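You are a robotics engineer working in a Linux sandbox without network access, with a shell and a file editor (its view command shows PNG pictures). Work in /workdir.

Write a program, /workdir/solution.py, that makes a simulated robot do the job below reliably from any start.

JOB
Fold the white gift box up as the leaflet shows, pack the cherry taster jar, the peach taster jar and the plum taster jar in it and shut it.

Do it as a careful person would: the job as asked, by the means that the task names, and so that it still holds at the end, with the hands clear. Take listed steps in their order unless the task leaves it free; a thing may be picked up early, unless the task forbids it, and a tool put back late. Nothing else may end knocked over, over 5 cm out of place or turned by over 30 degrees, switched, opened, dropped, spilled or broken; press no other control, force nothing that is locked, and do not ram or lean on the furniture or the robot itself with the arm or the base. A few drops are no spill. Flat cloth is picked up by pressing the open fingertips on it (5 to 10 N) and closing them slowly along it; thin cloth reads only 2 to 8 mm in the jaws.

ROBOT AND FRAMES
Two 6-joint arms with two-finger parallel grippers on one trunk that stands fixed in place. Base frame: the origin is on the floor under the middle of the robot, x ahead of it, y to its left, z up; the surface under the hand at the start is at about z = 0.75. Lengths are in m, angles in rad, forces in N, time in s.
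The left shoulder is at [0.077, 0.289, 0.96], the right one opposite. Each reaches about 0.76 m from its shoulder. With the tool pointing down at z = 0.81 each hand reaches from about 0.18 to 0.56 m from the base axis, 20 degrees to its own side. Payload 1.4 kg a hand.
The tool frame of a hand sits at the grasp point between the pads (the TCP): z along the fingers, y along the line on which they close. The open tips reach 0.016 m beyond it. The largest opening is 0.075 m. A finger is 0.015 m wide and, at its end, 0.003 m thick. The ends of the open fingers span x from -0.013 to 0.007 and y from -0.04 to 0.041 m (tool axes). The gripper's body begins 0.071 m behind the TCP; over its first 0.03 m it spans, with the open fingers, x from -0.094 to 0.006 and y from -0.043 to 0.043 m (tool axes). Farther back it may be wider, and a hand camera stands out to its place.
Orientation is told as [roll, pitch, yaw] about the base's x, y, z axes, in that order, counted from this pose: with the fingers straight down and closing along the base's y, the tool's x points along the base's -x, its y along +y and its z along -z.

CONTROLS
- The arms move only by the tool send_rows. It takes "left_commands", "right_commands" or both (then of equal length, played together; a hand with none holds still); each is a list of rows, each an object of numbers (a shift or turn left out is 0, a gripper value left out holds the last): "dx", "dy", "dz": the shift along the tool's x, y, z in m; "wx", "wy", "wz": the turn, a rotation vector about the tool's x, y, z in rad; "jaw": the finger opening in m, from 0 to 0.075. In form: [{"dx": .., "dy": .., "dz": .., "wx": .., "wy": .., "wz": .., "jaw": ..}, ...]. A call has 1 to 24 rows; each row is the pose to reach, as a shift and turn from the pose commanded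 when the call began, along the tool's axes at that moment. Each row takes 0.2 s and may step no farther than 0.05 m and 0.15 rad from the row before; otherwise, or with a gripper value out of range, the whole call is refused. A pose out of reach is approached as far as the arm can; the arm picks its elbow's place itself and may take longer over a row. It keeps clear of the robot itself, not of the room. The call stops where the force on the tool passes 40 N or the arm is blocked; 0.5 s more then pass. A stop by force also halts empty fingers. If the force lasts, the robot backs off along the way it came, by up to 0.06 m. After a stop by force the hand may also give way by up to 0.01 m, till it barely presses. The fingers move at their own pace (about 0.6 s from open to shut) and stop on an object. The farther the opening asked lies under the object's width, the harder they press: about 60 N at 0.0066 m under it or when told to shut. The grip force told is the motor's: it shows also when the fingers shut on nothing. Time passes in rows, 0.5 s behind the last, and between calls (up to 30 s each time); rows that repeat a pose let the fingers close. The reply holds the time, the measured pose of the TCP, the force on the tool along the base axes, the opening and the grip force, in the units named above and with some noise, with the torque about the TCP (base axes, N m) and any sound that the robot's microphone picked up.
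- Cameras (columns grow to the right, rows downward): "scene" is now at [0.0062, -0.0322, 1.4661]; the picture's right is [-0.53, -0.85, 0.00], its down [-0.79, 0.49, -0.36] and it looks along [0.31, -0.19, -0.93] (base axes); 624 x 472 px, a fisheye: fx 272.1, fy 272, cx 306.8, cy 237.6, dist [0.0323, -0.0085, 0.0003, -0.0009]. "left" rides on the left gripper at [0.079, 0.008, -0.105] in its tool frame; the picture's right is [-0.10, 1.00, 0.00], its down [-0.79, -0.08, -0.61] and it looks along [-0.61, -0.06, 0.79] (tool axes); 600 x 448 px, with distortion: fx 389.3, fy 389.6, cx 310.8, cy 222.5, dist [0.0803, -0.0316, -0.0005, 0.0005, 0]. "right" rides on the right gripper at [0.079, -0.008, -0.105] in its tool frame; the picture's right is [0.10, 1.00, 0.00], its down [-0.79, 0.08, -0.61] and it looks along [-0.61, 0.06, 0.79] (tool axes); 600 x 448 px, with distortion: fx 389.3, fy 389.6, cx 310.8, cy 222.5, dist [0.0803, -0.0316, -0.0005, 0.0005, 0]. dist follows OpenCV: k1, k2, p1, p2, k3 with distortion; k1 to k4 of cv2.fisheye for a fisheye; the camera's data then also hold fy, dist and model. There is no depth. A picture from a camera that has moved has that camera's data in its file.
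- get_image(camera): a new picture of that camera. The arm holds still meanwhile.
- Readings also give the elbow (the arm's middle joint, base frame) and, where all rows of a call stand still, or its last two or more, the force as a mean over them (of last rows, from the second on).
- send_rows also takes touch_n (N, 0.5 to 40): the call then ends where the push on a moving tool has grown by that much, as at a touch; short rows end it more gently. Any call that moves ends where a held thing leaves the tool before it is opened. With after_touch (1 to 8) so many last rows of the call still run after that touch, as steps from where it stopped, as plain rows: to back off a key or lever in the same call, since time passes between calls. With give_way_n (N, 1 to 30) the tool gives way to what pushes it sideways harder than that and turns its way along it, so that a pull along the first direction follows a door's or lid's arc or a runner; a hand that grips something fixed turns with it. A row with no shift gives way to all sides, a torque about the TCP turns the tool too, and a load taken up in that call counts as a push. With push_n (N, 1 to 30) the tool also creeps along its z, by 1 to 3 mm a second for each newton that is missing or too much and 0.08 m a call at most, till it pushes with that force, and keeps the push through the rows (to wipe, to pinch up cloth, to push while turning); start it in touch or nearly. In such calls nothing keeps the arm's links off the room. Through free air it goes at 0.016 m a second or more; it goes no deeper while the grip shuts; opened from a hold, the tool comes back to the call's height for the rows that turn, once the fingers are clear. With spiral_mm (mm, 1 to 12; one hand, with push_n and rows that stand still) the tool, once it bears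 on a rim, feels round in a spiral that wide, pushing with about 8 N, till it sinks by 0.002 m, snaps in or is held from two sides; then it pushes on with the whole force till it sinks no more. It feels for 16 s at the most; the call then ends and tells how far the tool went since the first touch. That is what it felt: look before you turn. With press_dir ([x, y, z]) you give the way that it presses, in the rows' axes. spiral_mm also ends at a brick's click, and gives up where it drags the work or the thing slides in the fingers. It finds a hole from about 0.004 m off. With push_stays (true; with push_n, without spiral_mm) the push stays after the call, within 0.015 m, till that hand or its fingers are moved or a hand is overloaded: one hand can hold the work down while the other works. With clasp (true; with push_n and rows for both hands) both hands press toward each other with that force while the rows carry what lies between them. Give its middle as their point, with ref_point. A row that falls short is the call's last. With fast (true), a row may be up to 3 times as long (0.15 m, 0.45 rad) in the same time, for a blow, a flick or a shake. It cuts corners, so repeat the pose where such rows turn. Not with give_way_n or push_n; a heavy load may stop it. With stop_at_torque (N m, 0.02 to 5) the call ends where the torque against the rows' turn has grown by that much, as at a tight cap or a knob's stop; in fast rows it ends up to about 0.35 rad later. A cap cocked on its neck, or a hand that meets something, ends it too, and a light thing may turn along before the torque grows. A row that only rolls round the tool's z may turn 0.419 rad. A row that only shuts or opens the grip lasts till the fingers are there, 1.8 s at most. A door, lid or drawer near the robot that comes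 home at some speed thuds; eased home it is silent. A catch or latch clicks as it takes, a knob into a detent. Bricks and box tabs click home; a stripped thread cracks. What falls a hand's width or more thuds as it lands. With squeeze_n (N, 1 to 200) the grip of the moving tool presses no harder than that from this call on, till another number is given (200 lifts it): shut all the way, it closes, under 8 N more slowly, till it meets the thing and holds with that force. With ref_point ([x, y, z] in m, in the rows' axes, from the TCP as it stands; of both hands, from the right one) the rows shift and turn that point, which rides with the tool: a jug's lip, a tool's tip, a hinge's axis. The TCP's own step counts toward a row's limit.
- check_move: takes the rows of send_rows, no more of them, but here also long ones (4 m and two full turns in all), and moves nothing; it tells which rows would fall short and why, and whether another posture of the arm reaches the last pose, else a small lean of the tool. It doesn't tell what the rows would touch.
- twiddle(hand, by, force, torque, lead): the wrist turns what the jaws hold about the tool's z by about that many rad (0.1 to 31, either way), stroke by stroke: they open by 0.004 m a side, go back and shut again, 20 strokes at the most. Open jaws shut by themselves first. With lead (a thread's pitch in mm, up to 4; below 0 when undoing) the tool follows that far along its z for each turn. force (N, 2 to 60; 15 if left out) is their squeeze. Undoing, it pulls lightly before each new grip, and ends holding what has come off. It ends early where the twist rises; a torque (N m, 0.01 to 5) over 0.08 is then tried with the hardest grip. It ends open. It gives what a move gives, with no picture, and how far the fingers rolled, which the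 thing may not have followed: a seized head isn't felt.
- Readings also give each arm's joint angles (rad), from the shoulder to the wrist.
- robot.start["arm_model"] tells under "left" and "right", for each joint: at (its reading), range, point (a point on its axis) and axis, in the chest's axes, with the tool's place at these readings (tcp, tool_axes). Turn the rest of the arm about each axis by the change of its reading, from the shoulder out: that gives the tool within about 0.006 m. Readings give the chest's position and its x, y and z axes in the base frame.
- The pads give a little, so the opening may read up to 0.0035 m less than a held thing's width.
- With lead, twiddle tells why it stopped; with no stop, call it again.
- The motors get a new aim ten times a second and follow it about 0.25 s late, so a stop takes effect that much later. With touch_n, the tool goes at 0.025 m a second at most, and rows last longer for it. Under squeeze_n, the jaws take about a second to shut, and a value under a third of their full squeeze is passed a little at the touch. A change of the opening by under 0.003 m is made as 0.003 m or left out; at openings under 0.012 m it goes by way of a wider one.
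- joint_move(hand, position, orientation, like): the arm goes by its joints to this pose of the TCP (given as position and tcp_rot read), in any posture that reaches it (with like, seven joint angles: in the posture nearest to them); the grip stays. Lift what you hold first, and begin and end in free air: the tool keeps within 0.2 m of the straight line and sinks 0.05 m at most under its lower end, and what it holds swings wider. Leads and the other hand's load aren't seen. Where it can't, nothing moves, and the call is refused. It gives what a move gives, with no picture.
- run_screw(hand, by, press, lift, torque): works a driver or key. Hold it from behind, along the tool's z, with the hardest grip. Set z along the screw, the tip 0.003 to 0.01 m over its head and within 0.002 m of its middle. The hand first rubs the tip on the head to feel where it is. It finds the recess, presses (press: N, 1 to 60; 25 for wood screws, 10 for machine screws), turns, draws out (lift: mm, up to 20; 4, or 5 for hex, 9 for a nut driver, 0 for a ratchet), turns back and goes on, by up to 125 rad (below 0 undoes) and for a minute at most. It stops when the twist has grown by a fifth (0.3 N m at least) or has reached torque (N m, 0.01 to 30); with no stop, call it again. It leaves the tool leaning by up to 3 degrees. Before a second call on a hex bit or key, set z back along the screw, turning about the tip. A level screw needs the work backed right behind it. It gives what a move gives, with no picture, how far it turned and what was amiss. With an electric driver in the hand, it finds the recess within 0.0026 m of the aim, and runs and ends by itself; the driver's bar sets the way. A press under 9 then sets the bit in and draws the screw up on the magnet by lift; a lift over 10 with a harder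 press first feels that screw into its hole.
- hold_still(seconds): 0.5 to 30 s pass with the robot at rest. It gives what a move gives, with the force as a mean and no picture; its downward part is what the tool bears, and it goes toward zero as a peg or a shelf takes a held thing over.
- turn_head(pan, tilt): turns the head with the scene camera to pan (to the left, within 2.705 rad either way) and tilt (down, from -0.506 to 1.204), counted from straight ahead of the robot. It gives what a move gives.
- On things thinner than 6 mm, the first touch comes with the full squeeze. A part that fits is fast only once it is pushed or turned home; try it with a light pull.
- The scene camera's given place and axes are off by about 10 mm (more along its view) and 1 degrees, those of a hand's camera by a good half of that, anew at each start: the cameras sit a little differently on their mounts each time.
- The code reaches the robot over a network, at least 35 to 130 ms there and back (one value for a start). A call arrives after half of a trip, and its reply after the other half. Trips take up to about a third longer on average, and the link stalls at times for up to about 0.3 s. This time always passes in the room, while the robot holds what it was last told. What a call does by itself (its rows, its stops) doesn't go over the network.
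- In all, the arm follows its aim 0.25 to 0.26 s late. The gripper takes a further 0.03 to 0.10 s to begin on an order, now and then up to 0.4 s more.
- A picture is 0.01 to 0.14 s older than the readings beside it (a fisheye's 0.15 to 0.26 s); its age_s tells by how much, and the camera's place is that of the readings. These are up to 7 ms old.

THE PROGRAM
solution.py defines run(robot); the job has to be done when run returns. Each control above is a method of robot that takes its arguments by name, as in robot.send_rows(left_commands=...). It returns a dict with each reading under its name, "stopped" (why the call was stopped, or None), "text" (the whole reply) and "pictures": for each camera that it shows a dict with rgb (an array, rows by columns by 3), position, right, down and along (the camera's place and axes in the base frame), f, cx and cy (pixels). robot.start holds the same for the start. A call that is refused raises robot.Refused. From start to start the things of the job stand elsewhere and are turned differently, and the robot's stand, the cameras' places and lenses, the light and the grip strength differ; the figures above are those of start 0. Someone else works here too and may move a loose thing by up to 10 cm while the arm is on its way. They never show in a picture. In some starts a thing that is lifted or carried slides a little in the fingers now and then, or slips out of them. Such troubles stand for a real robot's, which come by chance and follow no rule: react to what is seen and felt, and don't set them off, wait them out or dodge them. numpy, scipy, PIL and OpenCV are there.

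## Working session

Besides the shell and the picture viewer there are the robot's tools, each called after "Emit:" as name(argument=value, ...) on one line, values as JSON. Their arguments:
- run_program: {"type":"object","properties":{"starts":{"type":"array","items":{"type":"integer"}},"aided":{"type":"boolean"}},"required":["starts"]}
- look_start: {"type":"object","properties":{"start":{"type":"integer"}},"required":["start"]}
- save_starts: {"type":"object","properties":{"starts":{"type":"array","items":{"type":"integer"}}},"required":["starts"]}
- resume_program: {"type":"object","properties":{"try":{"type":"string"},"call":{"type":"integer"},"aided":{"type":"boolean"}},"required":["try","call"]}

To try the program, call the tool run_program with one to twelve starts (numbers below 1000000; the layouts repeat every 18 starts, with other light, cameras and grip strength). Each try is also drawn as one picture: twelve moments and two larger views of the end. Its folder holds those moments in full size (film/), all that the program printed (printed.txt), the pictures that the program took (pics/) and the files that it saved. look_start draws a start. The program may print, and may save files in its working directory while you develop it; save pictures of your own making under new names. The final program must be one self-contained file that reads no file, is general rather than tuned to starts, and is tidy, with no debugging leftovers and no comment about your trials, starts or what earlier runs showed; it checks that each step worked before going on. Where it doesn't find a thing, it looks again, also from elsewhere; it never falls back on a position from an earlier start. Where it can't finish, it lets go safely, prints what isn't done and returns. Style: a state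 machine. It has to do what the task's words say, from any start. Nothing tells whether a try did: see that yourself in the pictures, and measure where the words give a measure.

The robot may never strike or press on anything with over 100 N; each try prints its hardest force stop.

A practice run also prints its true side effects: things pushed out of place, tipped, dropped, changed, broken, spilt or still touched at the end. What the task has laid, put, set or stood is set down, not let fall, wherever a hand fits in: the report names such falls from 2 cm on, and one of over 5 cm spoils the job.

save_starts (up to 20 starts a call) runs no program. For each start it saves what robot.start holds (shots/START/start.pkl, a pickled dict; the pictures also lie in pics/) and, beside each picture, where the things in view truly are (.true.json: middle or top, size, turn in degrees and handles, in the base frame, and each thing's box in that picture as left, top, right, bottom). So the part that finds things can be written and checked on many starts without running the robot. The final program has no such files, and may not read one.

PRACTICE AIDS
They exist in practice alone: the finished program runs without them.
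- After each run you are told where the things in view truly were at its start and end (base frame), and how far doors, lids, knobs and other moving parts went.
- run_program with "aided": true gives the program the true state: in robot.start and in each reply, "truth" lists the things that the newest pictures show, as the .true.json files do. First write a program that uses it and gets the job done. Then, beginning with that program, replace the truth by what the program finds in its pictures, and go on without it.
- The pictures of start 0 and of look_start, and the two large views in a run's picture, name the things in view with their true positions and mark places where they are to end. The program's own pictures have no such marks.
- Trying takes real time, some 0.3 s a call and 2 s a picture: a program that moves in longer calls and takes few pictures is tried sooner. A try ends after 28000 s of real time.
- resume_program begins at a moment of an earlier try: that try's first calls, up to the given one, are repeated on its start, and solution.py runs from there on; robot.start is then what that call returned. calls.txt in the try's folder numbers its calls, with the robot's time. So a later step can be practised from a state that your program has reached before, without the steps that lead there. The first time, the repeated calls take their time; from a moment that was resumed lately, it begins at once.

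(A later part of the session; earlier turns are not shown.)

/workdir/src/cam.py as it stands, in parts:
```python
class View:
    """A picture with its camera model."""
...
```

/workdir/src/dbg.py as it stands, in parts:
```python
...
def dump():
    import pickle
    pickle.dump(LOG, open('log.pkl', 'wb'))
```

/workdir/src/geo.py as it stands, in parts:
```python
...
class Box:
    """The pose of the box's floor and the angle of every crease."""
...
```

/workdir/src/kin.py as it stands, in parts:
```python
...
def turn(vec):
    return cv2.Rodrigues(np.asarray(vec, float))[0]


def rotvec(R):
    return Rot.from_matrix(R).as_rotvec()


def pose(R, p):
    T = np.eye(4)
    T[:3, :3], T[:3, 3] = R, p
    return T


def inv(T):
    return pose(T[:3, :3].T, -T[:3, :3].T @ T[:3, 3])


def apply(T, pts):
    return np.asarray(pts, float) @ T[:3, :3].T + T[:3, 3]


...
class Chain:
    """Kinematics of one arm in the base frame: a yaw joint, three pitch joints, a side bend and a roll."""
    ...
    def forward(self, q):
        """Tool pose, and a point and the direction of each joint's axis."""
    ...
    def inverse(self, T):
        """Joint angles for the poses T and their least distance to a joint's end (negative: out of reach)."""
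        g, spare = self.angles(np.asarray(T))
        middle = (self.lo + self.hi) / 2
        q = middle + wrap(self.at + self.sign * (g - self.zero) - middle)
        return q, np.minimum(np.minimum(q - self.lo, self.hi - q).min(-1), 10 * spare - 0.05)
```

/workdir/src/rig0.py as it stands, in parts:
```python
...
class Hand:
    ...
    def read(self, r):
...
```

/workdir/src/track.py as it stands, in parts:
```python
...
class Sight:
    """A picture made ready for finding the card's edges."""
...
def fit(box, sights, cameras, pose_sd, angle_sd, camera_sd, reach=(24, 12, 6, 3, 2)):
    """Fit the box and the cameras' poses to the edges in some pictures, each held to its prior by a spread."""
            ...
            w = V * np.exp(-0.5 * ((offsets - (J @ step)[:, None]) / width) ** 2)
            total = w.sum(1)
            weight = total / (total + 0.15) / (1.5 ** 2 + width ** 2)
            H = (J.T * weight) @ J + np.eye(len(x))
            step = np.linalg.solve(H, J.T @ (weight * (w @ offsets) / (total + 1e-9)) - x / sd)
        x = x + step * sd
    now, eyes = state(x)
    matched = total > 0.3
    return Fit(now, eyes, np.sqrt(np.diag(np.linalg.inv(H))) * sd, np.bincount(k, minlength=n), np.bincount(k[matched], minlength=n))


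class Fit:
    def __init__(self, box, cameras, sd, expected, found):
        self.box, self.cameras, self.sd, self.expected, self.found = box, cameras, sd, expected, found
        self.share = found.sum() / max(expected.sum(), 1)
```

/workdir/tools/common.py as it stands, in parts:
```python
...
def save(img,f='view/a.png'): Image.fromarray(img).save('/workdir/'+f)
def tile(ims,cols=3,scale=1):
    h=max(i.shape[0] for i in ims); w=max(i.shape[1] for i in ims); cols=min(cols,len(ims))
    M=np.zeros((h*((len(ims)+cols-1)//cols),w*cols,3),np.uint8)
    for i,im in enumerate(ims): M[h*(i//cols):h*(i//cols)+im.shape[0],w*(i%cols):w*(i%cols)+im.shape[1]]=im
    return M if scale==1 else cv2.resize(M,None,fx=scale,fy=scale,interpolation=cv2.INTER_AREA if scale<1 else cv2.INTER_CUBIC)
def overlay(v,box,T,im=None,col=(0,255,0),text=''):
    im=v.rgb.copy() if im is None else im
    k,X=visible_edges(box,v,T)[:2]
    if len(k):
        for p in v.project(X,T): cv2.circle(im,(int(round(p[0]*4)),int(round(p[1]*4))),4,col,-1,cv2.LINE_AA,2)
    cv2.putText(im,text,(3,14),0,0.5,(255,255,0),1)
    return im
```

View /workdir/start0/pics/000_scene.png

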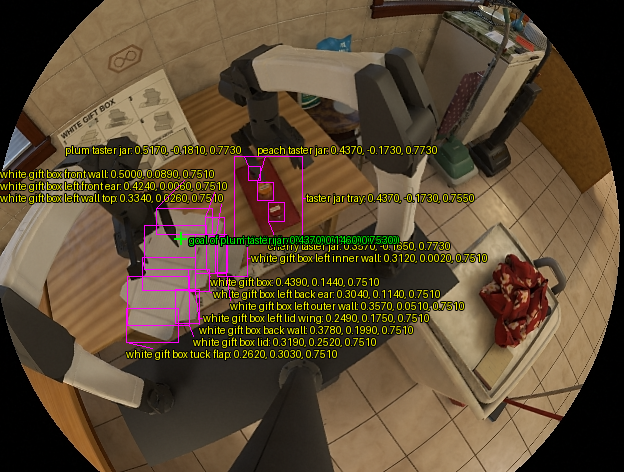

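```bash
cd /workdir; cat > tools/cal1.py <<'EOF'
exec(open('/workdir/tools/common.py').read())
import time
s=sys.argv[1]
D=pickle.load(open(f'runs/020_start{s}/cal.pkl','rb'))
print(D['B'][:3,3],D['B1'][:3,3])
def mk(d):
    v=View.__new__(View); v.__dict__.update(d['view']); return v
box=Box(D['B'])
ims=[];out=[]
for i,d in enumerate(D['data']):
    v=mk(d); sg=Sight(v)
    t=time.time()
    f=fit(box,[sg],[v.T],np.zeros(6),np.zeros(17),[np.r_[[0.06]*3,[0.008]*3]],reach=(40,24,12,6,3,2,2))
    if f is None: print(i,'none'); continue
    T=f.cameras[0]
    print(i,d['side'],'rot',np.degrees(rotvec(T[:3,:3]@v.T[:3,:3].T)).round(1),'shift',((T[:3,3]-v.T[:3,3])*1000).round(1),'share %.2f n %d'%(f.share,f.expected.sum()),'sd',np.degrees(f.sd[-6:-3]).round(2),(f.sd[-3:]*1000).round(1),'%.2fs'%(time.time()-t))
    im=overlay(v,box,v.T,col=(255,0,0)); ims.append(overlay(v,box,T,im,text=str(i)))
save(tile(ims[:9],3,0.9))
EOF
python3 tools/cal1.py 1
```

```text
[0.388 0.21  0.75 ] [0.388 0.21  0.75 ]
0 scene rot [ 0.8 -1.2  0.3] shift [ 1.  -2.8  4.1] share 0.89 n 361 sd [0.36 0.35 0.2 ] [3.9 5.5 4.7] 0.19s
1 left rot [-1.8 -0.8  2. ] shift [ 3.2  2.1 -7. ] share 0.99 n 199 sd [0.21 0.18 0.12] [1.  1.6 0.7] 0.11s
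2 left rot [-2.1 -0.4  1.1] shift [ 4.8 -0.9 -3. ] share 1.00 n 111 sd [0.3  0.37 0.22] [1.1 1.9 2.3] 0.07s
3 left rot [-1.4 -1.3  2.6] shift [ -0.3  -3.2 -13. ] share 0.96 n 176 sd [0.16 0.22 0.08] [1.  1.1 0.6] 0.10s
4 left rot [-2.5 -0.8  1. ] shift [ 4.   5.5 -1.2] share 0.98 n 130 sd [0.25 0.3  0.21] [1.3 1.9 1.5] 0.08s
5 left rot [-1.8 -1.3  2.6] shift [ -1.8  -0.  -14.3] share 0.99 n 125 sd [0.24 0.17 0.12] [0.7 1.3 0.7] 0.07s
6 left rot [-2.  -0.4  0.8] shift [ 3.4 -6.5 -0.9] share 0.98 n 183 sd [0.15 0.11 0.2 ] [1.1 1.1 1. ] 0.06s
7 left rot [-2.8 -0.9  1.8] shift [ 6.9  2.9 -3. ] share 0.74 n 140 sd [0.16 0.12 0.19] [0.9 1.1 0.9] 0.06s
8 left rot [-1.2  0.3  1.4] shift [-1.8 -7.5 -6.3] share 0.97 n 73 sd [0.57 0.49 0.42] [2.7 2.2 2.5] 0.06s
9 left rot [-2.6 -0.2  1.6] shift [ 4.6 -1.1 -6.5] share 0.90 n 180 sd [0.21 0.16 0.21] [0.6 1.9 1.3] 0.07s
10 left rot [-2.3 -2.3  2.6] shift [ 6.6  6.  -8.2] share 0.85 n 116 sd [0.29 0.21 0.27] [1.3 1.3 1.2] 0.05s
11 left rot [-1.7 -1.5  1.7] shift [-6.8 -1.6 -9.8] share 0.98 n 140 sd [0.17 0.18 0.09] [0.8 0.6 0.6] 0.08s
12 left rot [-2.3 -1.4  0.3] shift [4.4 5.1 1.2] share 1.00 n 87 sd [0.6  0.37 0.18] [1.3 2.6 1.6] 0.05s
13 left rot [-1.6 -0.7  2.2] shift [ -8.3   1.4 -15.9] share 0.97 n 75 sd [0.38 0.37 0.31] [2.2 1.9 0.9] 0.06s
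14 left rot [-1.2 -1.1  2.3] shift [  2.4  -2.7 -10.1] share 0.98 n 178 sd [0.11 0.12 0.06] [0.5 0.6 0.7] 0.08s
15 left rot [-2.8 -1.5  0.5] shift [ 8.4  1.5 -3.1] share 0.77 n 151 sd [0.21 0.2  0.21] [0.7 1.4 1.4] 0.06s
16 left rot [-1.5 -0.2  1.9] shift [ 1.2 -0.3 -8.8] share 1.00 n 104 sd [0.7  0.31 0.14] [1.6 3.6 1.1] 0.06s
17 right rot [-2.6  0.  -1. ] shift [  3.9  -3.  -16.3] share 0.99 n 75 sd [0.3  0.37 0.18] [1.2 1.6 1.5] 0.06s
18 right rot [-2.5  0.9 -0.7] shift [-2.1  8.6  4.3] share 0.97 n 181 sd [0.12 0.1  0.12] [0.8 0.6 0.8] 0.08s
19 right rot [-2.4 -0.3 -1.4] shift [ 11.5   0.1 -13. ] share 0.90 n 107 sd [0.2  0.2  0.14] [0.9 1.3 1. ] 0.08s
20 right rot [-2.3 -0.5 -0.7] shift [  9.5  -2.6 -11.9] share 0.98 n 124 sd [0.24 0.27 0.11] [1.1 1.3 1.3] 0.08s
21 right rot [-2.6 -0.2 -1.6] shift [ 11.7  -2.  -12.3] share 0.92 n 84 sd [0.38 0.37 0.36] [1.5 2.6 2.4] 0.07s
22 right rot [-2.3 -0.6 -0.9] shift [10.5 -4.  -5.6] share 0.98 n 130 sd [0.28 0.25 0.18] [0.8 1.4 1.8] 0.06s
23 right rot [-2.1 -0.7 -0.8] shift [ 1.1  7.8 -2.7] share 0.86 n 114 sd [0.22 0.29 0.32] [1.9 1.5 1.8] 0.06s
24 right rot [-2.4 -0.7 -0.8] shift [-1.1  8.9 -2.1] share 0.93 n 147 sd [0.25 0.25 0.18] [1.5 1.2 1.6] 0.06s
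25 right rot [-2.7 -0.8 -0.5] shift [  8.6  -2.9 -13.5] share 0.98 n 98 sd [0.65 0.3  0.12] [1.2 2.6 1.1] 0.08s
26 right rot [-2.4 -0.4 -1.2] shift [ 11.9  -0.7 -11.2] share 0.87 n 223 sd [0.08 0.15 0.05] [0.5 0.4 0.5] 0.09s
27 right rot [-2.5 -0.3 -0.9] shift [  5.9  -4.  -14.7] share 0.97 n 112 sd [0.21 0.17 0.07] [0.9 1.1 0.6] 0.07s
28 right rot [-2.2  0.1 -1.3] shift [11.1 -1.5 -7.1] share 0.96 n 189 sd [0.18 0.21 0.12] [0.6 1.1 1.6] 0.07s
29 right rot [-2.3  0.6 -1.2] shift [0.1 6.7 3.9] share 0.88 n 154 sd [0.14 0.11 0.11] [0.7 0.9 0.9] 0.08s
30 right rot [-1.9  0.3 -1.4] shift [  5.8  -5.4 -13. ] share 0.98 n 104 sd [0.57 0.31 0.13] [1.  2.2 1.2] 0.05s
31 right rot [-2.3 -0.3 -0.9] shift [-0.9 10.3 -1.2] share 0.87 n 169 sd [0.12 0.12 0.08] [0.7 0.6 0.6] 0.08s
32 right rot [-2.3  0.1 -1.1] shift [  6.7  -2.  -13.7] share 0.87 n 151 sd [0.16 0.16 0.07] [0.7 0.7 0.6] 0.07s
```

View /workdir/view/a.png

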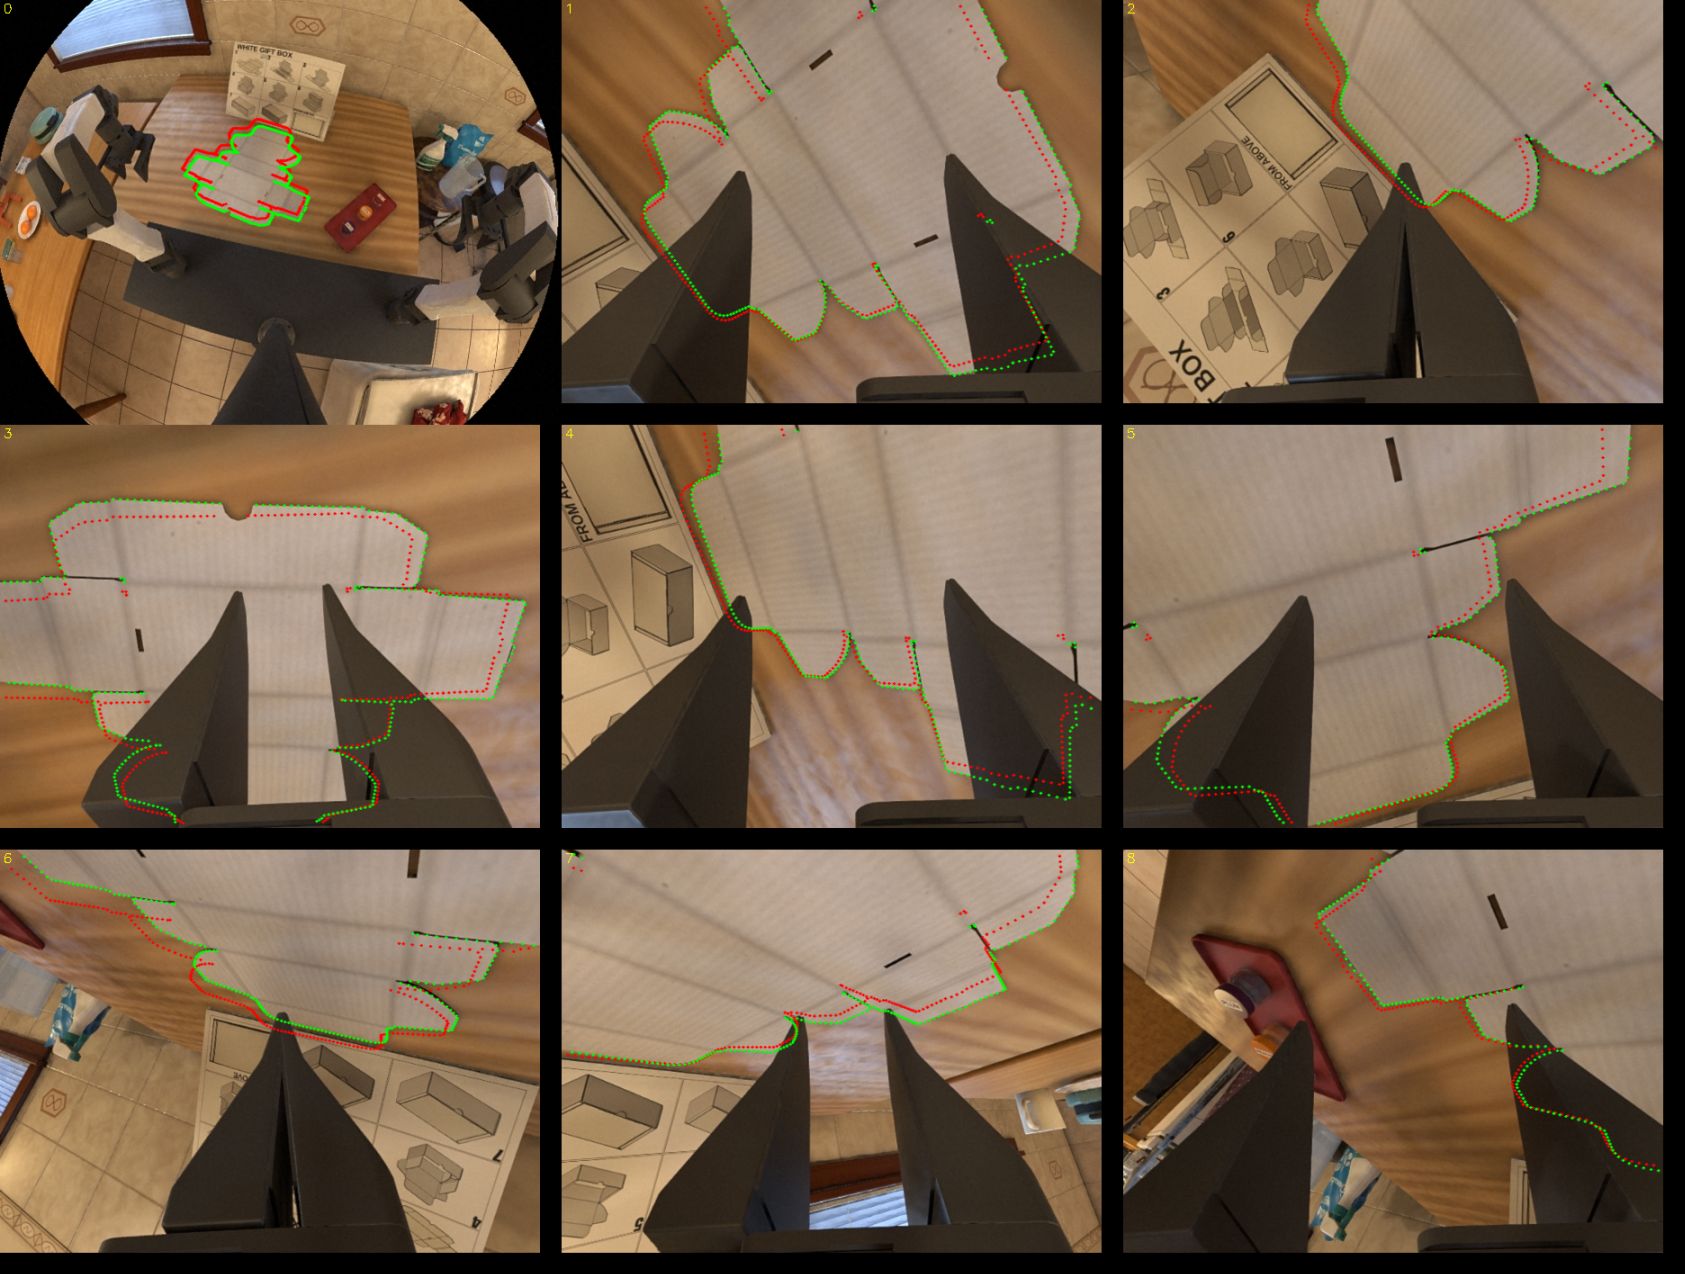

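```bash
cd /workdir; sed -i 's/return Fit(now, eyes, np.sqrt(np.diag(np.linalg.inv(H))) \* sd, /return Fit(now, eyes, np.linalg.inv(H) * np.outer(sd, sd), /; s/def __init__(self, box, cameras, sd, expected, found):/def __init__(self, box, cameras, cov, expected, found):/; s/self.box, self.cameras, self.sd, self.expected, self.found = box, cameras, sd, expected, found/self.box, self.cameras, self.cov, self.expected, self.found = box, cameras, cov, expected, found\n        self.sd = np.sqrt(np.diag(cov))/' src/track.py
cat > tools/cal2.py <<'EOF'
exec(open('/workdir/tools/common.py').read())
res={}
for s in (1,2,14,15):
    D=pickle.load(open(f'runs/020_start{s}/cal.pkl','rb'))
    box=Box(D['B']); out=[]
    for i,d in enumerate(D['data']):
        v=View.__new__(View); v.__dict__.update(d['view']); sg=Sight(v)
        f=fit(box,[sg],[v.T],np.zeros(6),np.zeros(17),[np.r_[[0.06]*3,[0.01]*3]],reach=(40,24,12,6,3,2))
        f=fit(box,[sg],f.cameras,np.zeros(6),np.zeros(17),[np.r_[[0.1]*3,[0.03]*3]],reach=(3,2,2))
        out.append(dict({k:x for k,x in d.items() if k!='view'},T=f.cameras[0],T0=v.T,cov=f.cov[-6:,-6:],share=f.share))
    res[s]=dict(start=D['start'],B=D['B'],obs=out)
pickle.dump(res,open('view/cal_obs.pkl','wb'))
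EOF
python3 tools/cal2.py
cat > tools/cal3.py <<'EOF'
exec(open('/workdir/tools/common.py').read())
from scipy.optimize import least_squares
res=pickle.load(open('view/cal_obs.pkl','rb'))
def grav(ch,q):
    T,P,A=ch.forward(q)
    ms=[(1.2,(P[1]+P[2])/2,2),(1.0,(P[2]+P[3])/2,3),(0.5,P[4],4),(0.4,P[5],5),(0.8,apply(T,[-0.035,0,-0.09]),6)]
    tau=np.zeros(6)
    for m,c,n in ms:
        for j in range(n): tau[j]+=A[j]@np.cross(c-P[j],[0,0,-9.81*m])
    return tau
def model(ch,o,x,use):
    q=o['q']; dq=x[:6].copy()
    if 'sag' in use: dq+=x[12:18]*o['tau']/np.array([1,5,5,1,1,1])
    if 'scale' in use: dq+=x[18:24]*(q-o['qm'])
    if 'lash' in use: dq+=x[24:30]*np.sign(ch.inverse(o['aim'])[0]-q)
    T=ch.forward(q+dq)[0]@inv(ch.forward(q)[0])@o['T0']@pose(turn(x[6:9]),x[9:12])
    if 'base' in use: T=pose(turn(x[30:33]),ch.point[0]-turn(x[30:33])@ch.point[0]+x[33:36])@T
    return T
for s,R in res.items():
    for side in ('left','right'):
        ch=Chain(R['start'],side); obs=[o for o in R['obs'] if o['side']==side and o['share']>0.7]
        qm=np.mean([o['q'] for o in obs],0)
        for o in obs:
            o['W']=np.linalg.cholesky(np.linalg.inv(o['cov']+np.diag([0.001]*3+[0.0003]*3)**2)).T; o['tau']=grav(ch,o['q']); o['qm']=qm
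        for use in ((),('sag',),('scale',),('lash',),('base',),('sag','scale','lash','base')):
            sd=np.r_[[0.04]*6,[0.02]*3,[0.006]*3,[0.02]*6,[0.02]*6,[0.01]*6,[0.01]*3,[0.005]*3]
            def err(x):
                return [np.r_[rotvec(o['T'][:3,:3]@T[:3,:3].T),o['T'][:3,3]-T[:3,3]] for o in obs for T in [model(ch,o,x,use)]]
            f=lambda x: np.r_[np.concatenate([o['W']@e for o,e in zip(obs,err(x))]),x/sd]
            r=least_squares(f,np.zeros(36),x_scale=sd); x=r.x
            E=np.array(err(x))
            extra=' '.join(k+str(np.degrees(x[a:a+6]).round(1)) for k,a in (('sag',12),('scale',18),('lash',24)) if k in use)
            print(s,side[0],'+'.join(use),'chi %.2f'%np.sqrt(2*r.cost/6/len(obs)),'dq',np.degrees(x[:6]).round(1),'cam',np.degrees(x[6:9]).round(1),(x[9:12]*1000).round(1),extra if len(use)==1 else '')
EOF
python3 tools/cal3.py
```

```text
1 l  chi 2.63 dq [-0.6 -0.9  1.6 -2.  -1.6  1.9] cam [ 0.2 -0.3  0.2] [0.2 0.2 7.6] 
1 l sag chi 1.97 dq [-0.7 -2.6  0.5 -1.8 -1.7  1.6] cam [ 0.2 -0.2  0.1] [-0.3 -0.7  9. ] sag[0.  0.8 1.1 0.3 0.4 0.7]
1 l scale chi 1.77 dq [-0.7 -1.3  2.3 -2.4 -1.7  1.7] cam [ 0.3 -0.2  0.2] [-0.2  1.1  7.4] scale[ 0.2 -0.5 -1.4 -1.1  0.1  0. ]
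1 l lash chi 2.31 dq [-0.7 -0.9  1.7 -2.  -1.6  1.8] cam [ 0.2 -0.3  0.2] [-0.   0.1  7.5] lash[-0.1  0.2  0.  -0.1 -0.  -0. ]
1 l base chi 1.27 dq [-0.1  0.6  0.6 -1.8 -1.9  1.8] cam [ 0.3  0.1 -0.3] [-1.1  1.4  8.4] 
1 l sag+scale+lash+base chi 0.73 dq [-0.2  0.3  0.3 -1.9 -1.9  1.6] cam [ 0.3  0.1 -0.3] [-1.3 -0.3 10.2] 
1 r  chi 2.29 dq [ 0.1  1.3 -0.8  1.1  1.9 -0.1] cam [-0.2  0.   0.5] [-1.2  7.7  6.1] 
1 r sag chi 1.98 dq [ 0.  -0.3 -1.2  0.7  1.8  0.1] cam [-0.   0.1  0.2] [-1.9  5.9 10.3] sag[-0.   0.3  0.8  0.7  0.9 -2.6]
1 r scale chi 2.02 dq [ 0.1  1.  -0.6  1.1  2.   0. ] cam [-0.1  0.1  0.4] [-1.5  7.9  7.1] scale[-0.6 -0.3 -0.5 -0.7 -0.5  0.1]
1 r lash chi 1.95 dq [ 0.1  1.1 -0.7  1.2  1.9 -0.1] cam [-0.1  0.   0.5] [-1.1  7.2  6.8] lash[-0.1  0.  -0.  -0.1 -0.  -0. ]
1 r base chi 1.34 dq [ 0.2  1.4 -0.   1.   1.4  0.3] cam [-0.1  0.1  0.5] [-2.1  9.   5.1] 
1 r sag+scale+lash+base chi 0.75 dq [ 0.1  0.2 -0.   0.7  1.4  0.4] cam [-0.1  0.1  0.3] [-2.3  7.7  7.6] 
2 l  chi 8.18 dq [-1.5  4.1 -5.3  7.5 -0.8 -2.4] cam [ 0.4  1.9 -1.7] [-3.   1.   9.6] 
2 l sag chi 6.48 dq [ -1.7   7.1 -10.4   7.5  -0.8  -2.5] cam [ 0.1  1.8 -1.6] [-3.4  0.1  8.8] sag[ 0.  -1.4  4.4 -0.1 -1.   3.1]
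2 l scale chi 4.41 dq [-1.4  6.4 -6.7  7.4 -0.7  0. ] cam [-0.6  0.6  0. ] [-0.   1.2  2. ] scale[-3.  -2.4  0.1  0.4  0.7 -0.1]
2 l lash chi 7.29 dq [-1.4  4.7 -5.1  6.8 -0.4 -1.7] cam [ 0.4  1.4 -1.5] [-2.2  3.1  6.1] lash[-0.2 -0.2 -0.1 -0.   0.7  0.1]
2 l base chi 2.17 dq [-0.3  0.8 -0.3  7.  -1.6  1.3] cam [-0.1  0.3  0.4] [1.1 2.7 2.4] 
2 l sag+scale+lash+base chi 1.35 dq [-0.4  0.8 -0.3  7.4 -1.4  1. ] cam [-0.3  0.4  0.2] [0.8 0.4 4.2] 
2 r  chi 2.61 dq [ 0.7  1.1 -0.9  0.1  2.3 -1.8] cam [-0.3  0.6 -1.1] [ 2.1 -0.2  6.9] 
2 r sag chi 1.95 dq [ 0.7  0.4 -1.7 -0.1  2.4 -2.2] cam [-0.2  0.3 -0.7] [ 2.7 -2.3 10. ] sag[-0.   0.1  0.7  0.7  0.5 -3.2]
2 r scale chi 1.83 dq [ 0.8  1.1 -1.   0.3  2.4 -2.3] cam [-0.4  0.2 -0.6] [ 3.1 -0.7  7.4] scale[-0.8 -0.5 -0.4 -1.  -0.4  0.1]
2 r lash chi 2.16 dq [ 0.7  1.3 -1.1  0.2  2.3 -1.9] cam [-0.3  0.6 -1. ] [ 1.9 -0.5  6. ] lash[-0.2 -0.1  0.  -0.  -0.1  0. ]
2 r base chi 1.41 dq [ 0.8  1.2 -0.1  0.3  2.1 -2.1] cam [-0.4  0.4 -0.4] [2.1 0.8 4.7] 
2 r sag+scale+lash+base chi 0.74 dq [ 0.9  0.1  0.3  0.2  2.  -2. ] cam [-0.3  0.3 -0.6] [ 2.6 -0.7  6.9] 
14 l  chi 4.27 dq [-0.8  0.9 -1.2  2.4 -0.1  0.7] cam [ 0.5  0.5 -0.5] [-5.4 -5.   5.2] 
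14 l sag chi 3.46 dq [-1.1  1.3 -3.6  2.7 -0.1  0.5] cam [ 0.4  0.5 -0.4] [-5.8 -6.5  6.3] sag[-0.  -0.2  2.   0.2 -0.4 -1. ]
14 l scale chi 2.79 dq [-0.9  1.6 -0.7  1.4 -0.3  1.3] cam [0.1 0.  0.2] [-5.  -3.5  1. ] scale[-1.2 -1.8 -1.  -0.5  1.   0.1]
14 l lash chi 3.86 dq [-1.   1.4 -1.4  2.2  0.1  1.3] cam [ 0.3  0.1 -0. ] [-4.7 -4.8  3.5] lash[-0.2 -0.2  0.1  0.   0.4  0. ]
14 l base chi 1.24 dq [-0.3  0.9  0.5  2.2 -0.5  1.9] cam [0.1 0.  0.1] [-4.8 -3.   0.4] 
14 l sag+scale+lash+base chi 0.89 dq [-0.5  0.4  0.7  2.  -0.5  1.6] cam [ 0.2 -0.   0.1] [-4.7 -4.3  2.5] 
14 r  chi 2.97 dq [ 0.3  0.9 -0.1 -0.   2.  -0.2] cam [ 0.6  0.4 -0.8] [-3.   4.5  3.3] 
14 r sag chi 2.42 dq [ 0.2  1.1 -1.6 -0.2  1.8 -0.3] cam [ 0.6  0.3 -0.9] [-2.5  2.8  5.4] sag[ 0.  -0.3  1.5  0.5  0.   0.4]
14 r scale chi 2.41 dq [ 0.2  0.7  0.1 -0.2  1.8 -0.4] cam [ 0.6  0.3 -0.8] [-2.   4.   3.7] scale[-0.3 -1.5 -1.1 -1.2  0.3  0.1]
14 r lash chi 2.63 dq [ 0.4  0.9 -0.2 -0.   2.  -0.3] cam [ 0.5  0.3 -0.7] [-3.1  4.7  3.5] lash[-0.1 -0.1 -0.2 -0.1  0.1 -0. ]
14 r base chi 1.42 dq [ 0.7  0.7  0.9 -0.   1.1 -0.7] cam [ 0.6 -0.1  0.2] [-1.9  4.9  1.5] 
14 r sag+scale+lash+base chi 0.66 dq [ 0.8  0.7  1.  -0.4  1.1 -0.5] cam [ 0.6 -0.   0. ] [-2.   2.4  4.6] 
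15 l  chi 2.12 dq [ 0.4 -0.7  1.4 -2.1  1.6  3.4] cam [ 0.1  0.1 -0.7] [0.1 1.3 4.9] 
15 l sag chi 1.52 dq [ 0.4 -2.4  1.4 -1.9  1.5  3.4] cam [ 0.   0.1 -0.6] [0.2 0.  6.7] sag[0.  0.7 0.1 0.4 0.4 2. ]
15 l scale chi 1.37 dq [ 0.4 -1.2  2.1 -2.3  1.5  3.4] cam [ 0.1  0.2 -0.5] [0.1 1.5 5.9] scale[ 0.1 -0.3 -1.  -0.9 -0.  -0. ]
15 l lash chi 1.86 dq [ 0.4 -0.6  1.4 -2.   1.6  3.3] cam [ 0.   0.1 -0.8] [-0.1  1.8  4.5] lash[-0.1  0.1  0.   0.1 -0.   0.1]
15 l base chi 1.38 dq [ 0.2  0.7  0.3 -1.7  1.4  3.3] cam [ 0.3  0.2 -0.7] [0.1 2.3 6.1] 
15 l sag+scale+lash+base chi 0.61 dq [ 0.1  0.1  0.2 -1.7  1.3  3.1] cam [ 0.3  0.2 -0.7] [0.2 1.  7.8] 
15 r  chi 1.86 dq [ 1.   0.3  0.5 -1.6  1.8 -1.2] cam [-0.9 -0.1 -0.8] [-0.2 -1.4 -1.9] 
15 r sag chi 1.63 dq [ 1.  -0.4 -0.8 -1.7  1.8 -1.3] cam [-0.8 -0.2 -0.7] [ 0.7 -2.1 -0.4] sag[-0.   0.1  1.4  0.2  0.3 -0.4]
15 r scale chi 1.64 dq [ 1.  -0.2  1.  -1.8  1.8 -1.4] cam [-0.8 -0.2 -0.7] [ 0.5 -1.8 -0.2] scale[ 0.2 -0.5 -0.8 -0.9 -0.1  0. ]
15 r lash chi 1.73 dq [ 1.   0.2  0.6 -1.7  1.8 -1.3] cam [-0.9 -0.2 -0.7] [ 0.1 -1.4 -1.6] lash[-0.  -0.  -0.1 -0.1 -0.  -0. ]
15 r base chi 1.24 dq [ 0.7  0.7  0.2 -1.5  1.4 -1.3] cam [-0.8 -0.  -0.7] [-1.3 -0.6 -0.9] 
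15 r sag+scale+lash+base chi 0.76 dq [ 0.7  0.4 -0.1 -1.5  1.5 -1.5] cam [-0.7 -0.1 -0.6] [-0.7 -1.4  0.7] 
```

```bash
cd /workdir; cat > tools/cal4.py <<'EOF'
exec(open('/workdir/tools/cal3.py').read().split('for s,R in res.items()')[0])
for s,R in res.items():
    for side in ('left','right'):
        ch=Chain(R['start'],side); obs=[o for o in R['obs'] if o['side']==side and o['share']>0.7]
        qm=np.mean([o['q'] for o in obs],0)
        for o in obs:
            o['W']=np.linalg.cholesky(np.linalg.inv(o['cov']+np.diag([0.001]*3+[0.0003]*3)**2)).T; o['tau']=grav(ch,o['q']); o['qm']=qm
        for use,rs in ((('base',),0.01),(('base',),1e-5),(('base','sag'),1e-5),(('base','lash'),1e-5),(('base','scale'),1e-5),(('base','sag','lash'),1e-5)):
            sd=np.r_[[0.06]*6,[0.015]*3,[0.006]*3,[0.02]*6,[0.02]*6,[0.01]*6,[rs]*3,[0.03]*3]
            def err(x):
                return [np.r_[rotvec(o['T'][:3,:3]@T[:3,:3].T),o['T'][:3,3]-T[:3,3]] for o in obs for T in [model(ch,o,x,use)]]
            f=lambda x: np.r_[np.concatenate([o['W']@e for o,e in zip(obs,err(x))]),x/sd]
            r=least_squares(f,np.zeros(36),x_scale=sd); x=r.x
            extra=' '.join(k+str(np.degrees(x[a:a+6]).round(1)) for k,a in (('sag',12),('scale',18),('lash',24)) if k in use)
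            q0=np.array(R['start'][side+'_joint angles'])[Chain.LIVE]
            e0=ch.forward(q0+x[:6])[0][:3,3]-ch.forward(q0)[0][:3,3]
            print(s,side[0],'chi %.2f'%np.sqrt(2*r.cost/6/len(obs)),'dq',np.degrees(x[:6]).round(1),'base',np.degrees(x[30:33]).round(1) if rs>1e-3 else '',(x[33:36]*1000).round(0),'tip0',(e0*1000).round(0),extra)
EOF
python3 tools/cal4.py
```

```text
1 l chi 1.26 dq [-0.1  0.6  0.6 -1.8 -1.9  2. ] base [ 0.3 -0.9  0. ] [-4.  5. -1.] tip0 [ 3. -8. -6.] 
1 l chi 1.65 dq [-0.  -0.1  1.3 -2.6 -1.8  2. ] base  [-3.  6.  4.] tip0 [ 3. -8. -6.] 
1 l chi 1.37 dq [-0.2 -1.3  0.4 -2.1 -1.8  1.8] base  [-2.  5.  2.] tip0 [ 5. -7.  4.] sag[0.  0.4 0.7 0.3 0.3 0.3]
1 l chi 1.56 dq [-0.1 -0.2  1.2 -2.4 -1.8  1.9] base  [-3.  6.  3.] tip0 [ 3. -7. -5.] lash[-0.1  0.1  0.  -0.   0.  -0.1]
1 l chi 1.32 dq [-0.2 -0.5  1.5 -2.4 -1.8  1.8] base  [-2.  5.  2.] tip0 [ 2. -6. -4.] scale[-0.2 -0.5 -0.9 -0.8  0.1 -0. ]
1 l chi 1.31 dq [-0.2 -1.2  0.2 -2.  -1.8  1.8] base  [-3.  5.  2.] tip0 [ 6. -8.  5.] sag[0.  0.4 0.8 0.4 0.3 0.3] lash[-0. -0.  0. -0.  0. -0.]
1 r chi 1.33 dq [ 0.2  1.3 -0.   1.   1.4  0.5] base [-0.2 -1.2  0. ] [ 3.  3. -2.] tip0 [-1. -4. -6.] 
1 r chi 2.07 dq [-0.1  1.1 -0.   0.8  1.9 -0.4] base  [1. 4. 2.] tip0 [ 1. -7. -5.] 
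1 r chi 1.76 dq [-0.1 -1.9  0.   1.1  1.8 -0.1] base  [ 3.  5. -5.] tip0 [-3. -8.  9.] sag[-0.   0.5  0.7  0.4  0.8 -1.9]
1 r chi 1.74 dq [-0.2  1.  -0.2  1.   1.9 -0.5] base  [-0.  4.  1.] tip0 [ 1. -7. -4.] lash[-0.1  0.  -0.  -0.1 -0.1 -0. ]
1 r chi 1.74 dq [-0.1 -1.5  2.2  1.   1.9 -0. ] base  [ 6.  8. -6.] tip0 [ -9. -12.  -1.] scale[ 0.1 -0.2 -1.2 -1.  -0.5  0.1]
1 r chi 1.45 dq [-0.3 -1.5 -0.5  1.1  1.7 -0.2] base  [ 1.  6. -3.] tip0 [-1. -8.  9.] sag[ 0.   0.5  0.9  0.3  0.7 -0.8] lash[-0.1 -0.  -0.  -0.1 -0.   0. ]
2 l chi 2.07 dq [-0.3  0.7 -0.3  7.1 -1.6  1.4] base [ 0.9 -0.8  0. ] [ 27.   2. -10.] tip0 [-25.  11.   4.] 
2 l chi 2.86 dq [-0.4  0.9 -0.1  6.3 -1.1  1.1] base  [26.  3. -4.] tip0 [-22.  12.   2.] 
2 l chi 2.09 dq [-0.7 -2.6  0.   7.8 -1.1  0.7] base  [ 29.   0. -10.] tip0 [-28.  17.  19.] sag[ 0.   1.1 -0.2  0.9  0.9  1.9]
2 l chi 2.60 dq [-0.5  0.8 -0.4  6.8 -1.   1. ] base  [26.  2. -7.] tip0 [-22.  13.   4.] lash[-0.1  0.1 -0.1 -0.1  0.   0. ]
2 l chi 2.01 dq [-0.6 -0.9  0.5  7.5 -1.1  0.8] base  [ 30.   0. -12.] tip0 [-28.  17.  10.] scale[-0.1  0.5 -1.2 -1.6 -0.3  0. ]
2 l chi 1.97 dq [-0.6 -2.4 -0.   8.  -1.   0.8] base  [ 29.   0. -11.] tip0 [-28.  17.  19.] sag[-0.   1.1 -0.4  0.9  1.   1.8] lash[-0.1 -0.  -0.1 -0.1  0.   0. ]
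2 r chi 1.40 dq [ 0.8  1.2 -0.1  0.4  2.1 -2.5] base [ 0.2 -1.1  0. ] [ 4.  5. -4.] tip0 [-1. -4. -3.] 
2 r chi 1.87 dq [ 0.8  0.1  0.4  0.2  2.5 -2.9] base  [ 5.  6. -3.] tip0 [-3. -4. -0.] 
2 r chi 1.51 dq [ 0.9 -2.4  0.6  0.5  2.3 -2.6] base  [ 7.  6. -8.] tip0 [-7. -0.  9.] sag[ 0.   0.5  0.3  0.3  0.5 -2.9]
2 r chi 1.34 dq [ 0.8 -0.5  0.4  0.8  2.4 -2.8] base  [ 6.  7. -8.] tip0 [-6. -2.  3.] lash[-0.1  0.1 -0.1 -0.1  0.   0. ]
2 r chi 1.42 dq [ 0.9 -1.6  1.5  0.6  2.4 -2.6] base  [ 8.  6. -8.] tip0 [-9.  1.  3.] scale[-0.1  0.  -0.8 -0.9 -0.5  0.1]
2 r chi 1.14 dq [ 0.8 -1.8  0.1  0.7  2.3 -2.7] base  [ 6.  6. -8.] tip0 [-6. -2.  9.] sag[ 0.   0.4  0.4  0.2  0.4 -1.6] lash[-0.1  0.   0.  -0.1 -0.   0. ]
14 l chi 1.21 dq [-0.3  0.9  0.5  2.2 -0.5  2. ] base [ 0.1 -1.3  0. ] [10.  0. -6.] tip0 [-8.  5. -4.] 
14 l chi 2.11 dq [-0.2 -0.2  1.8  0.8 -0.3  2.1] base  [13.  1.  1.] tip0 [-8.  5. -5.] 
14 l chi 1.59 dq [-0.6 -1.7  0.7  1.3 -0.4  1.6] base  [13. -1.  1.] tip0 [-5.  6.  6.] sag[0.  0.5 1.3 0.3 0.5 0.5]
14 l chi 2.00 dq [-0.6 -0.1  1.4  1.3 -0.3  2. ] base  [12.  1. -2.] tip0 [-6.  7. -4.] lash[-0.3  0.  -0.1  0.   0.1  0. ]
14 l chi 1.67 dq [-0.5 -1.1  2.5  1.1 -0.3  1.8] base  [14. -1. -1.] tip0 [-10.   9.  -3.] scale[ 0.1 -0.1 -0.9 -1.   0.1  0.1]
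14 l chi 1.46 dq [-0.8 -1.7  0.1  1.4 -0.4  1.6] base  [12. -2.  1.] tip0 [-4.  6.  9.] sag[0.  0.6 1.6 0.2 0.6 1.3] lash[-0.1 -0.1  0.   0.   0.   0.1]
14 r chi 1.41 dq [ 0.7  0.7  0.9  0.   1.1 -0.7] base [-0.5 -1.5  0. ] [ 7.  1. -5.] tip0 [-3. -1. -6.] 
14 r chi 2.50 dq [ 0.6 -0.5  1.4 -0.1  1.8 -0.8] base  [ 7.  2. -5.] tip0 [-5. -4. -3.] 
14 r chi 2.18 dq [ 0.6 -0.5 -0.2 -0.7  1.6 -0.6] base  [6. 0. 1.] tip0 [ 4. -2.  2.] sag[ 0.  -0.   1.7  0.3  0.9  0.5]
14 r chi 2.20 dq [ 0.8 -0.2  1.3 -0.4  1.9 -0.7] base  [ 7.  0. -2.] tip0 [-3. -3. -5.] lash[-0.1 -0.1 -0.1 -0.1  0.  -0.1]
14 r chi 2.12 dq [ 0.6 -1.6  2.8 -0.5  1.8 -0.6] base  [ 9.  3. -3.] tip0 [-9. -5. -4.] scale[ 0.4 -0.9 -1.4 -1.3 -0.3  0.1]
14 r chi 1.88 dq [ 0.7 -1.6  1.4 -0.3  1.8 -0.6] base  [ 7.  0. -2.] tip0 [-5. -3.  1.] sag[0.  0.4 0.  0.7 0.7 1.2] lash[-0.1 -0.1 -0.2 -0.1 -0.  -0. ]
15 l chi 1.37 dq [ 0.2  0.7  0.3 -1.7  1.4  3.8] base [ 0.1 -0.9 -0. ] [-5. -0. -1.] tip0 [ 6. -5. -6.] 
15 l chi 1.65 dq [ 0.3  0.1  0.5 -2.1  1.6  3.6] base  [-5.  0.  3.] tip0 [ 7. -5. -4.] 
15 l chi 1.24 dq [ 0.2 -1.6  0.2 -1.4  1.5  3.5] base  [-5. -1. -2.] tip0 [ 6. -4.  7.] sag[-0.   0.6  0.   0.5  0.   1.1]
15 l chi 1.38 dq [ 0.3  0.3  0.2 -1.9  1.6  3.6] base  [-6.  1.  3.] tip0 [ 7. -6. -4.] lash[-0.1  0.   0.1  0.  -0.   0.1]
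15 l chi 1.24 dq [ 0.2 -0.5  0.6 -1.7  1.5  3.6] base  [-4. -0. -2.] tip0 [ 5. -4. -1.] scale[-0.2 -0.2 -0.7 -0.7  0.2 -0. ]
15 l chi 1.02 dq [ 0.2 -1.6  0.2 -1.4  1.5  3.5] base  [-5. -0. -2.] tip0 [ 6. -3.  6.] sag[-0.   0.5 -0.   0.5  0.1  1.2] lash[-0.1 -0.   0.   0.  -0.   0. ]
15 r chi 1.24 dq [ 0.7  0.7  0.2 -1.5  1.4 -1.6] base [-0.4 -0.7  0. ] [-3.  2. -1.] tip0 [ 5.  0. -5.] 
15 r chi 1.71 dq [ 0.7  0.2  0.1 -1.2  1.8 -1.7] base  [-3.  3. -2.] tip0 [ 5. -2. -3.] 
15 r chi 1.33 dq [ 0.5 -0.4 -1.1 -1.1  1.8 -2. ] base  [-4.  3. -4.] tip0 [10. -1.  5.] sag[ 0.   0.2  0.9  0.5  0.2 -0.7]
15 r chi 1.51 dq [ 0.6 -0.1  0.3 -1.2  1.8 -1.9] base  [-2.  3. -4.] tip0 [ 4. -3. -2.] lash[-0.1 -0.  -0.1 -0.1  0.  -0. ]
15 r chi 1.31 dq [ 0.6 -1.2  1.  -0.8  1.8 -1.9] base  [-2.  5. -8.] tip0 [-0. -4.  2.] scale[ 0.4 -0.1 -0.9 -1.1 -0.1 -0. ]
15 r chi 1.17 dq [ 0.5 -0.8 -0.9 -0.9  1.9 -2.1] base  [-4.  3. -5.] tip0 [ 8. -2.  6.] sag[-0.   0.2  0.7  0.4  0.2 -0.7] lash[-0.1  0.  -0.  -0.1 -0.  -0. ]
```

```bash
cd /workdir; cat > tools/cal5.py <<'EOF'
exec(open('/workdir/tools/cal3.py').read().split('for s,R in res.items()')[0])
# pooled linear analysis: which terms matter; leave-half-out prediction at the tip
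sets=[]
for s,R in res.items():
    for side in ('left','right'):
        ch=Chain(R['start'],side); obs=[o for o in R['obs'] if o['side']==side and o['share']>0.7]
        for o in obs:
            o['W']=np.linalg.cholesky(np.linalg.inv(o['cov']+np.diag([0.001]*3+[0.0003]*3)**2)).T; o['tau']=grav(ch,o['q']); o['qm']=np.array([0,0.6,1.2,0.8,0,0])
        sets.append((s,side,ch,obs))
lag=np.array([ch.inverse(o['aim'])[0]-o['q'] for _,_,ch,obs in sets for o in obs]); tau=np.array([o['tau'] for _,_,ch,obs in sets for o in obs])
print('lag deg mean',np.degrees(lag.mean(0)),'sd',np.degrees(lag.std(0)),'tau mean',tau.mean(0),'sd',tau.std(0))
for s,side,ch,obs in sets:
    l=np.degrees([ch.inverse(o['aim'])[0]-o['q'] for o in obs]); e=np.array([apply(o['now'],[0,0,.016])-apply(o['aim'],[0,0,.016]) for o in obs])*1000
    print(s,side,l.mean(0).round(2),l.std(0).round(2),e.mean(0).round(1),e.std(0).round(1))
for use,rs in ((('base',),0.015),(('base','sag'),0.015),(('base','scale'),0.015),(('base','sag','lash'),0.015),(('base','sag','lash','scale'),0.015)):
    chis=[];X=[]
    for s,side,ch,obs in sets:
        sd=np.r_[[0.015,0.02,0.02,0.06,0.04,0.04],[0.012]*3,[0.005]*3,[0.015]*6,[0.015]*6,[0.003]*6,[rs]*3,[0.02]*3]
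        err=lambda x:[np.r_[rotvec(o['T'][:3,:3]@T[:3,:3].T),o['T'][:3,3]-T[:3,3]] for o in obs for T in [model(ch,o,x,use)]]
        f=lambda x: np.r_[np.concatenate([o['W']@e for o,e in zip(obs,err(x))]),x/sd]
        r=least_squares(f,np.zeros(36),x_scale=sd); X.append(r.x); chis.append(np.sqrt(2*r.cost/6/len(obs)))
    X=np.array(X); print(use,np.round(chis,2))
    for k,a in (('dq',0),('sag',12),('scale',18),('lash',24)):
        if k in use+('dq',): print('   ',k,np.degrees(X[:,a:a+6].mean(0)).round(2),np.degrees(X[:,a:a+6].std(0)).round(2))
    print('    base',np.degrees(X[:,30:33].mean(0)).round(2),np.degrees(X[:,30:33].std(0)).round(2),(X[:,33:].mean(0)*1000).round(1),'cam',np.degrees(X[:,6:9].mean(0)).round(2),(X[:,9:12].mean(0)*1000).round(1),(X[:,9:12].std(0)*1000).round(1))
EOF
python3 tools/cal5.py
```

```text
lag deg mean [-0.021 -0.041 -0.023  0.028 -0.003 -0.013] sd [0.155 0.313 0.265 0.388 0.18  0.187] tau mean [ 0.     9.968  5.547  0.485  0.09  -0.009] sd [0.    2.363 0.507 0.523 0.28  0.025]
1 left [-0.06 -0.06  0.09 -0.06 -0.05 -0.03] [0.17 0.26 0.15 0.16 0.23 0.18] [-0.1 -0.3 -0.1] [0.8 0.9 1.2]
1 right [ 0.05 -0.04 -0.1   0.03  0.05  0.01] [0.12 0.32 0.26 0.27 0.11 0.14] [-0.2 -0.2 -0.7] [0.8 0.7 2.2]
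2 left [-0.07 -0.1  -0.01  0.21 -0.04 -0.07] [0.14 0.23 0.13 0.86 0.17 0.24] [ 0.5 -0.3 -0.8] [3.1 1.9 1.1]
2 right [ 0.03  0.01 -0.08  0.05 -0.01  0.03] [0.13 0.29 0.23 0.27 0.21 0.14] [ 0.1  0.2 -0.2] [0.9 1.  2. ]
14 left [-0.12 -0.09  0.17 -0.08 -0.02 -0.09] [0.11 0.25 0.15 0.14 0.21 0.23] [-0.2 -0.2  0.1] [0.9 0.9 0.9]
14 right [ 0.02  0.07 -0.2   0.05  0.05  0.02] [0.2  0.4  0.38 0.33 0.16 0.18] [-0.4  0.1 -0.3] [1.1 1.4 2.1]
15 left [-0.06 -0.09  0.09 -0.09 -0.01 -0.01] [0.12 0.33 0.28 0.19 0.12 0.17] [-0.3 -0.  -0.2] [0.7 0.8 1.4]
15 right [ 0.03 -0.03 -0.13  0.1   0.02  0.04] [0.14 0.33 0.22 0.17 0.14 0.14] [-0.1 -0.1 -0.9] [0.8 0.9 2.2]
('base',) [1.26 1.34 2.07 1.41 1.21 1.4  1.37 1.25]
    dq [0.13 0.86 0.24 0.72 0.41 0.59] [0.22 0.25 0.35 2.74 1.42 1.89]
    base [ 0.08 -1.06  0.18] [0.41 0.27 0.18] [ 4.9  2.3 -3.9] cam [-0.01  0.05 -0.04] [-0.8  2.2  3.4] [2.2 3.4 2.9]
('base', 'sag') [0.87 1.19 1.38 1.15 0.91 1.19 0.96 0.95]
    dq [ 0.09 -0.05 -0.08  0.87  0.4   0.5 ] [0.26 0.65 0.32 3.01 1.4  1.82]
    sag [ 0.    0.31  0.33  0.44  0.74 -0.29] [0.   0.21 0.37 0.18 0.21 0.31]
    base [ 0.16 -1.11  0.22] [0.33 0.25 0.17] [ 5.1  1.7 -3.7] cam [ 0.05  0.03 -0.09] [-0.7  0.7  5.8] [2.2 3.4 3. ]
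('base', 'scale') [0.96 1.18 1.34 1.06 0.96 1.23 1.04 1.01]
    dq [0.11 0.06 0.85 1.07 0.88 0.53] [0.26 0.42 0.38 2.95 1.49 1.85]
    scale [-0.05 -0.01 -0.59 -0.8  -0.31  0.02] [0.2  0.23 0.11 0.24 0.19 0.03]
    base [ 0.14 -0.95  0.2 ] [0.36 0.32 0.2 ] [ 6.   2.4 -5.7] cam [-0.02  0.04 -0.08] [-0.7  1.5  4.6] [2.3 3.4 2.8]
('base', 'sag', 'lash') [0.74 0.79 1.26 0.79 0.88 0.64 0.61 0.8 ]
    dq [ 0.08  0.   -0.08  0.89  0.41  0.49] [0.27 0.55 0.4  3.02 1.37 1.82]
    sag [-0.    0.34  0.24  0.46  0.74 -0.14] [0.   0.18 0.28 0.17 0.19 0.18]
    lash [-0.09 -0.03 -0.01 -0.01 -0.02  0.  ] [0.02 0.02 0.02 0.01 0.02 0.02]
    base [ 0.14 -1.15  0.22] [0.25 0.25 0.18] [ 4.9  1.7 -3.7] cam [ 0.04  0.03 -0.1 ] [-0.7  0.6  5.7] [2.2 3.3 2.9]
('base', 'sag', 'lash', 'scale') [0.71 0.76 1.18 0.74 0.85 0.63 0.6  0.76]
    dq [0.11 0.27 0.34 0.71 0.75 0.5 ] [0.28 0.18 0.32 2.96 1.39 1.81]
    sag [-0.    0.15  0.15  0.46  0.41 -0.08] [0.   0.16 0.09 0.19 0.22 0.18]
    scale [-0.04  0.03 -0.23 -0.1  -0.21  0.02] [0.08 0.37 0.19 0.33 0.2  0.03]
    lash [-0.09 -0.02 -0.   -0.01 -0.02 -0.01] [0.02 0.01 0.02 0.03 0.02 0.02]
    base [ 0.13 -1.09  0.24] [0.27 0.29 0.19] [ 5.3  1.6 -3.2] cam [ 0.01  0.03 -0.1 ] [-0.7  0.7  5.5] [2.3 3.3 2.9]
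```

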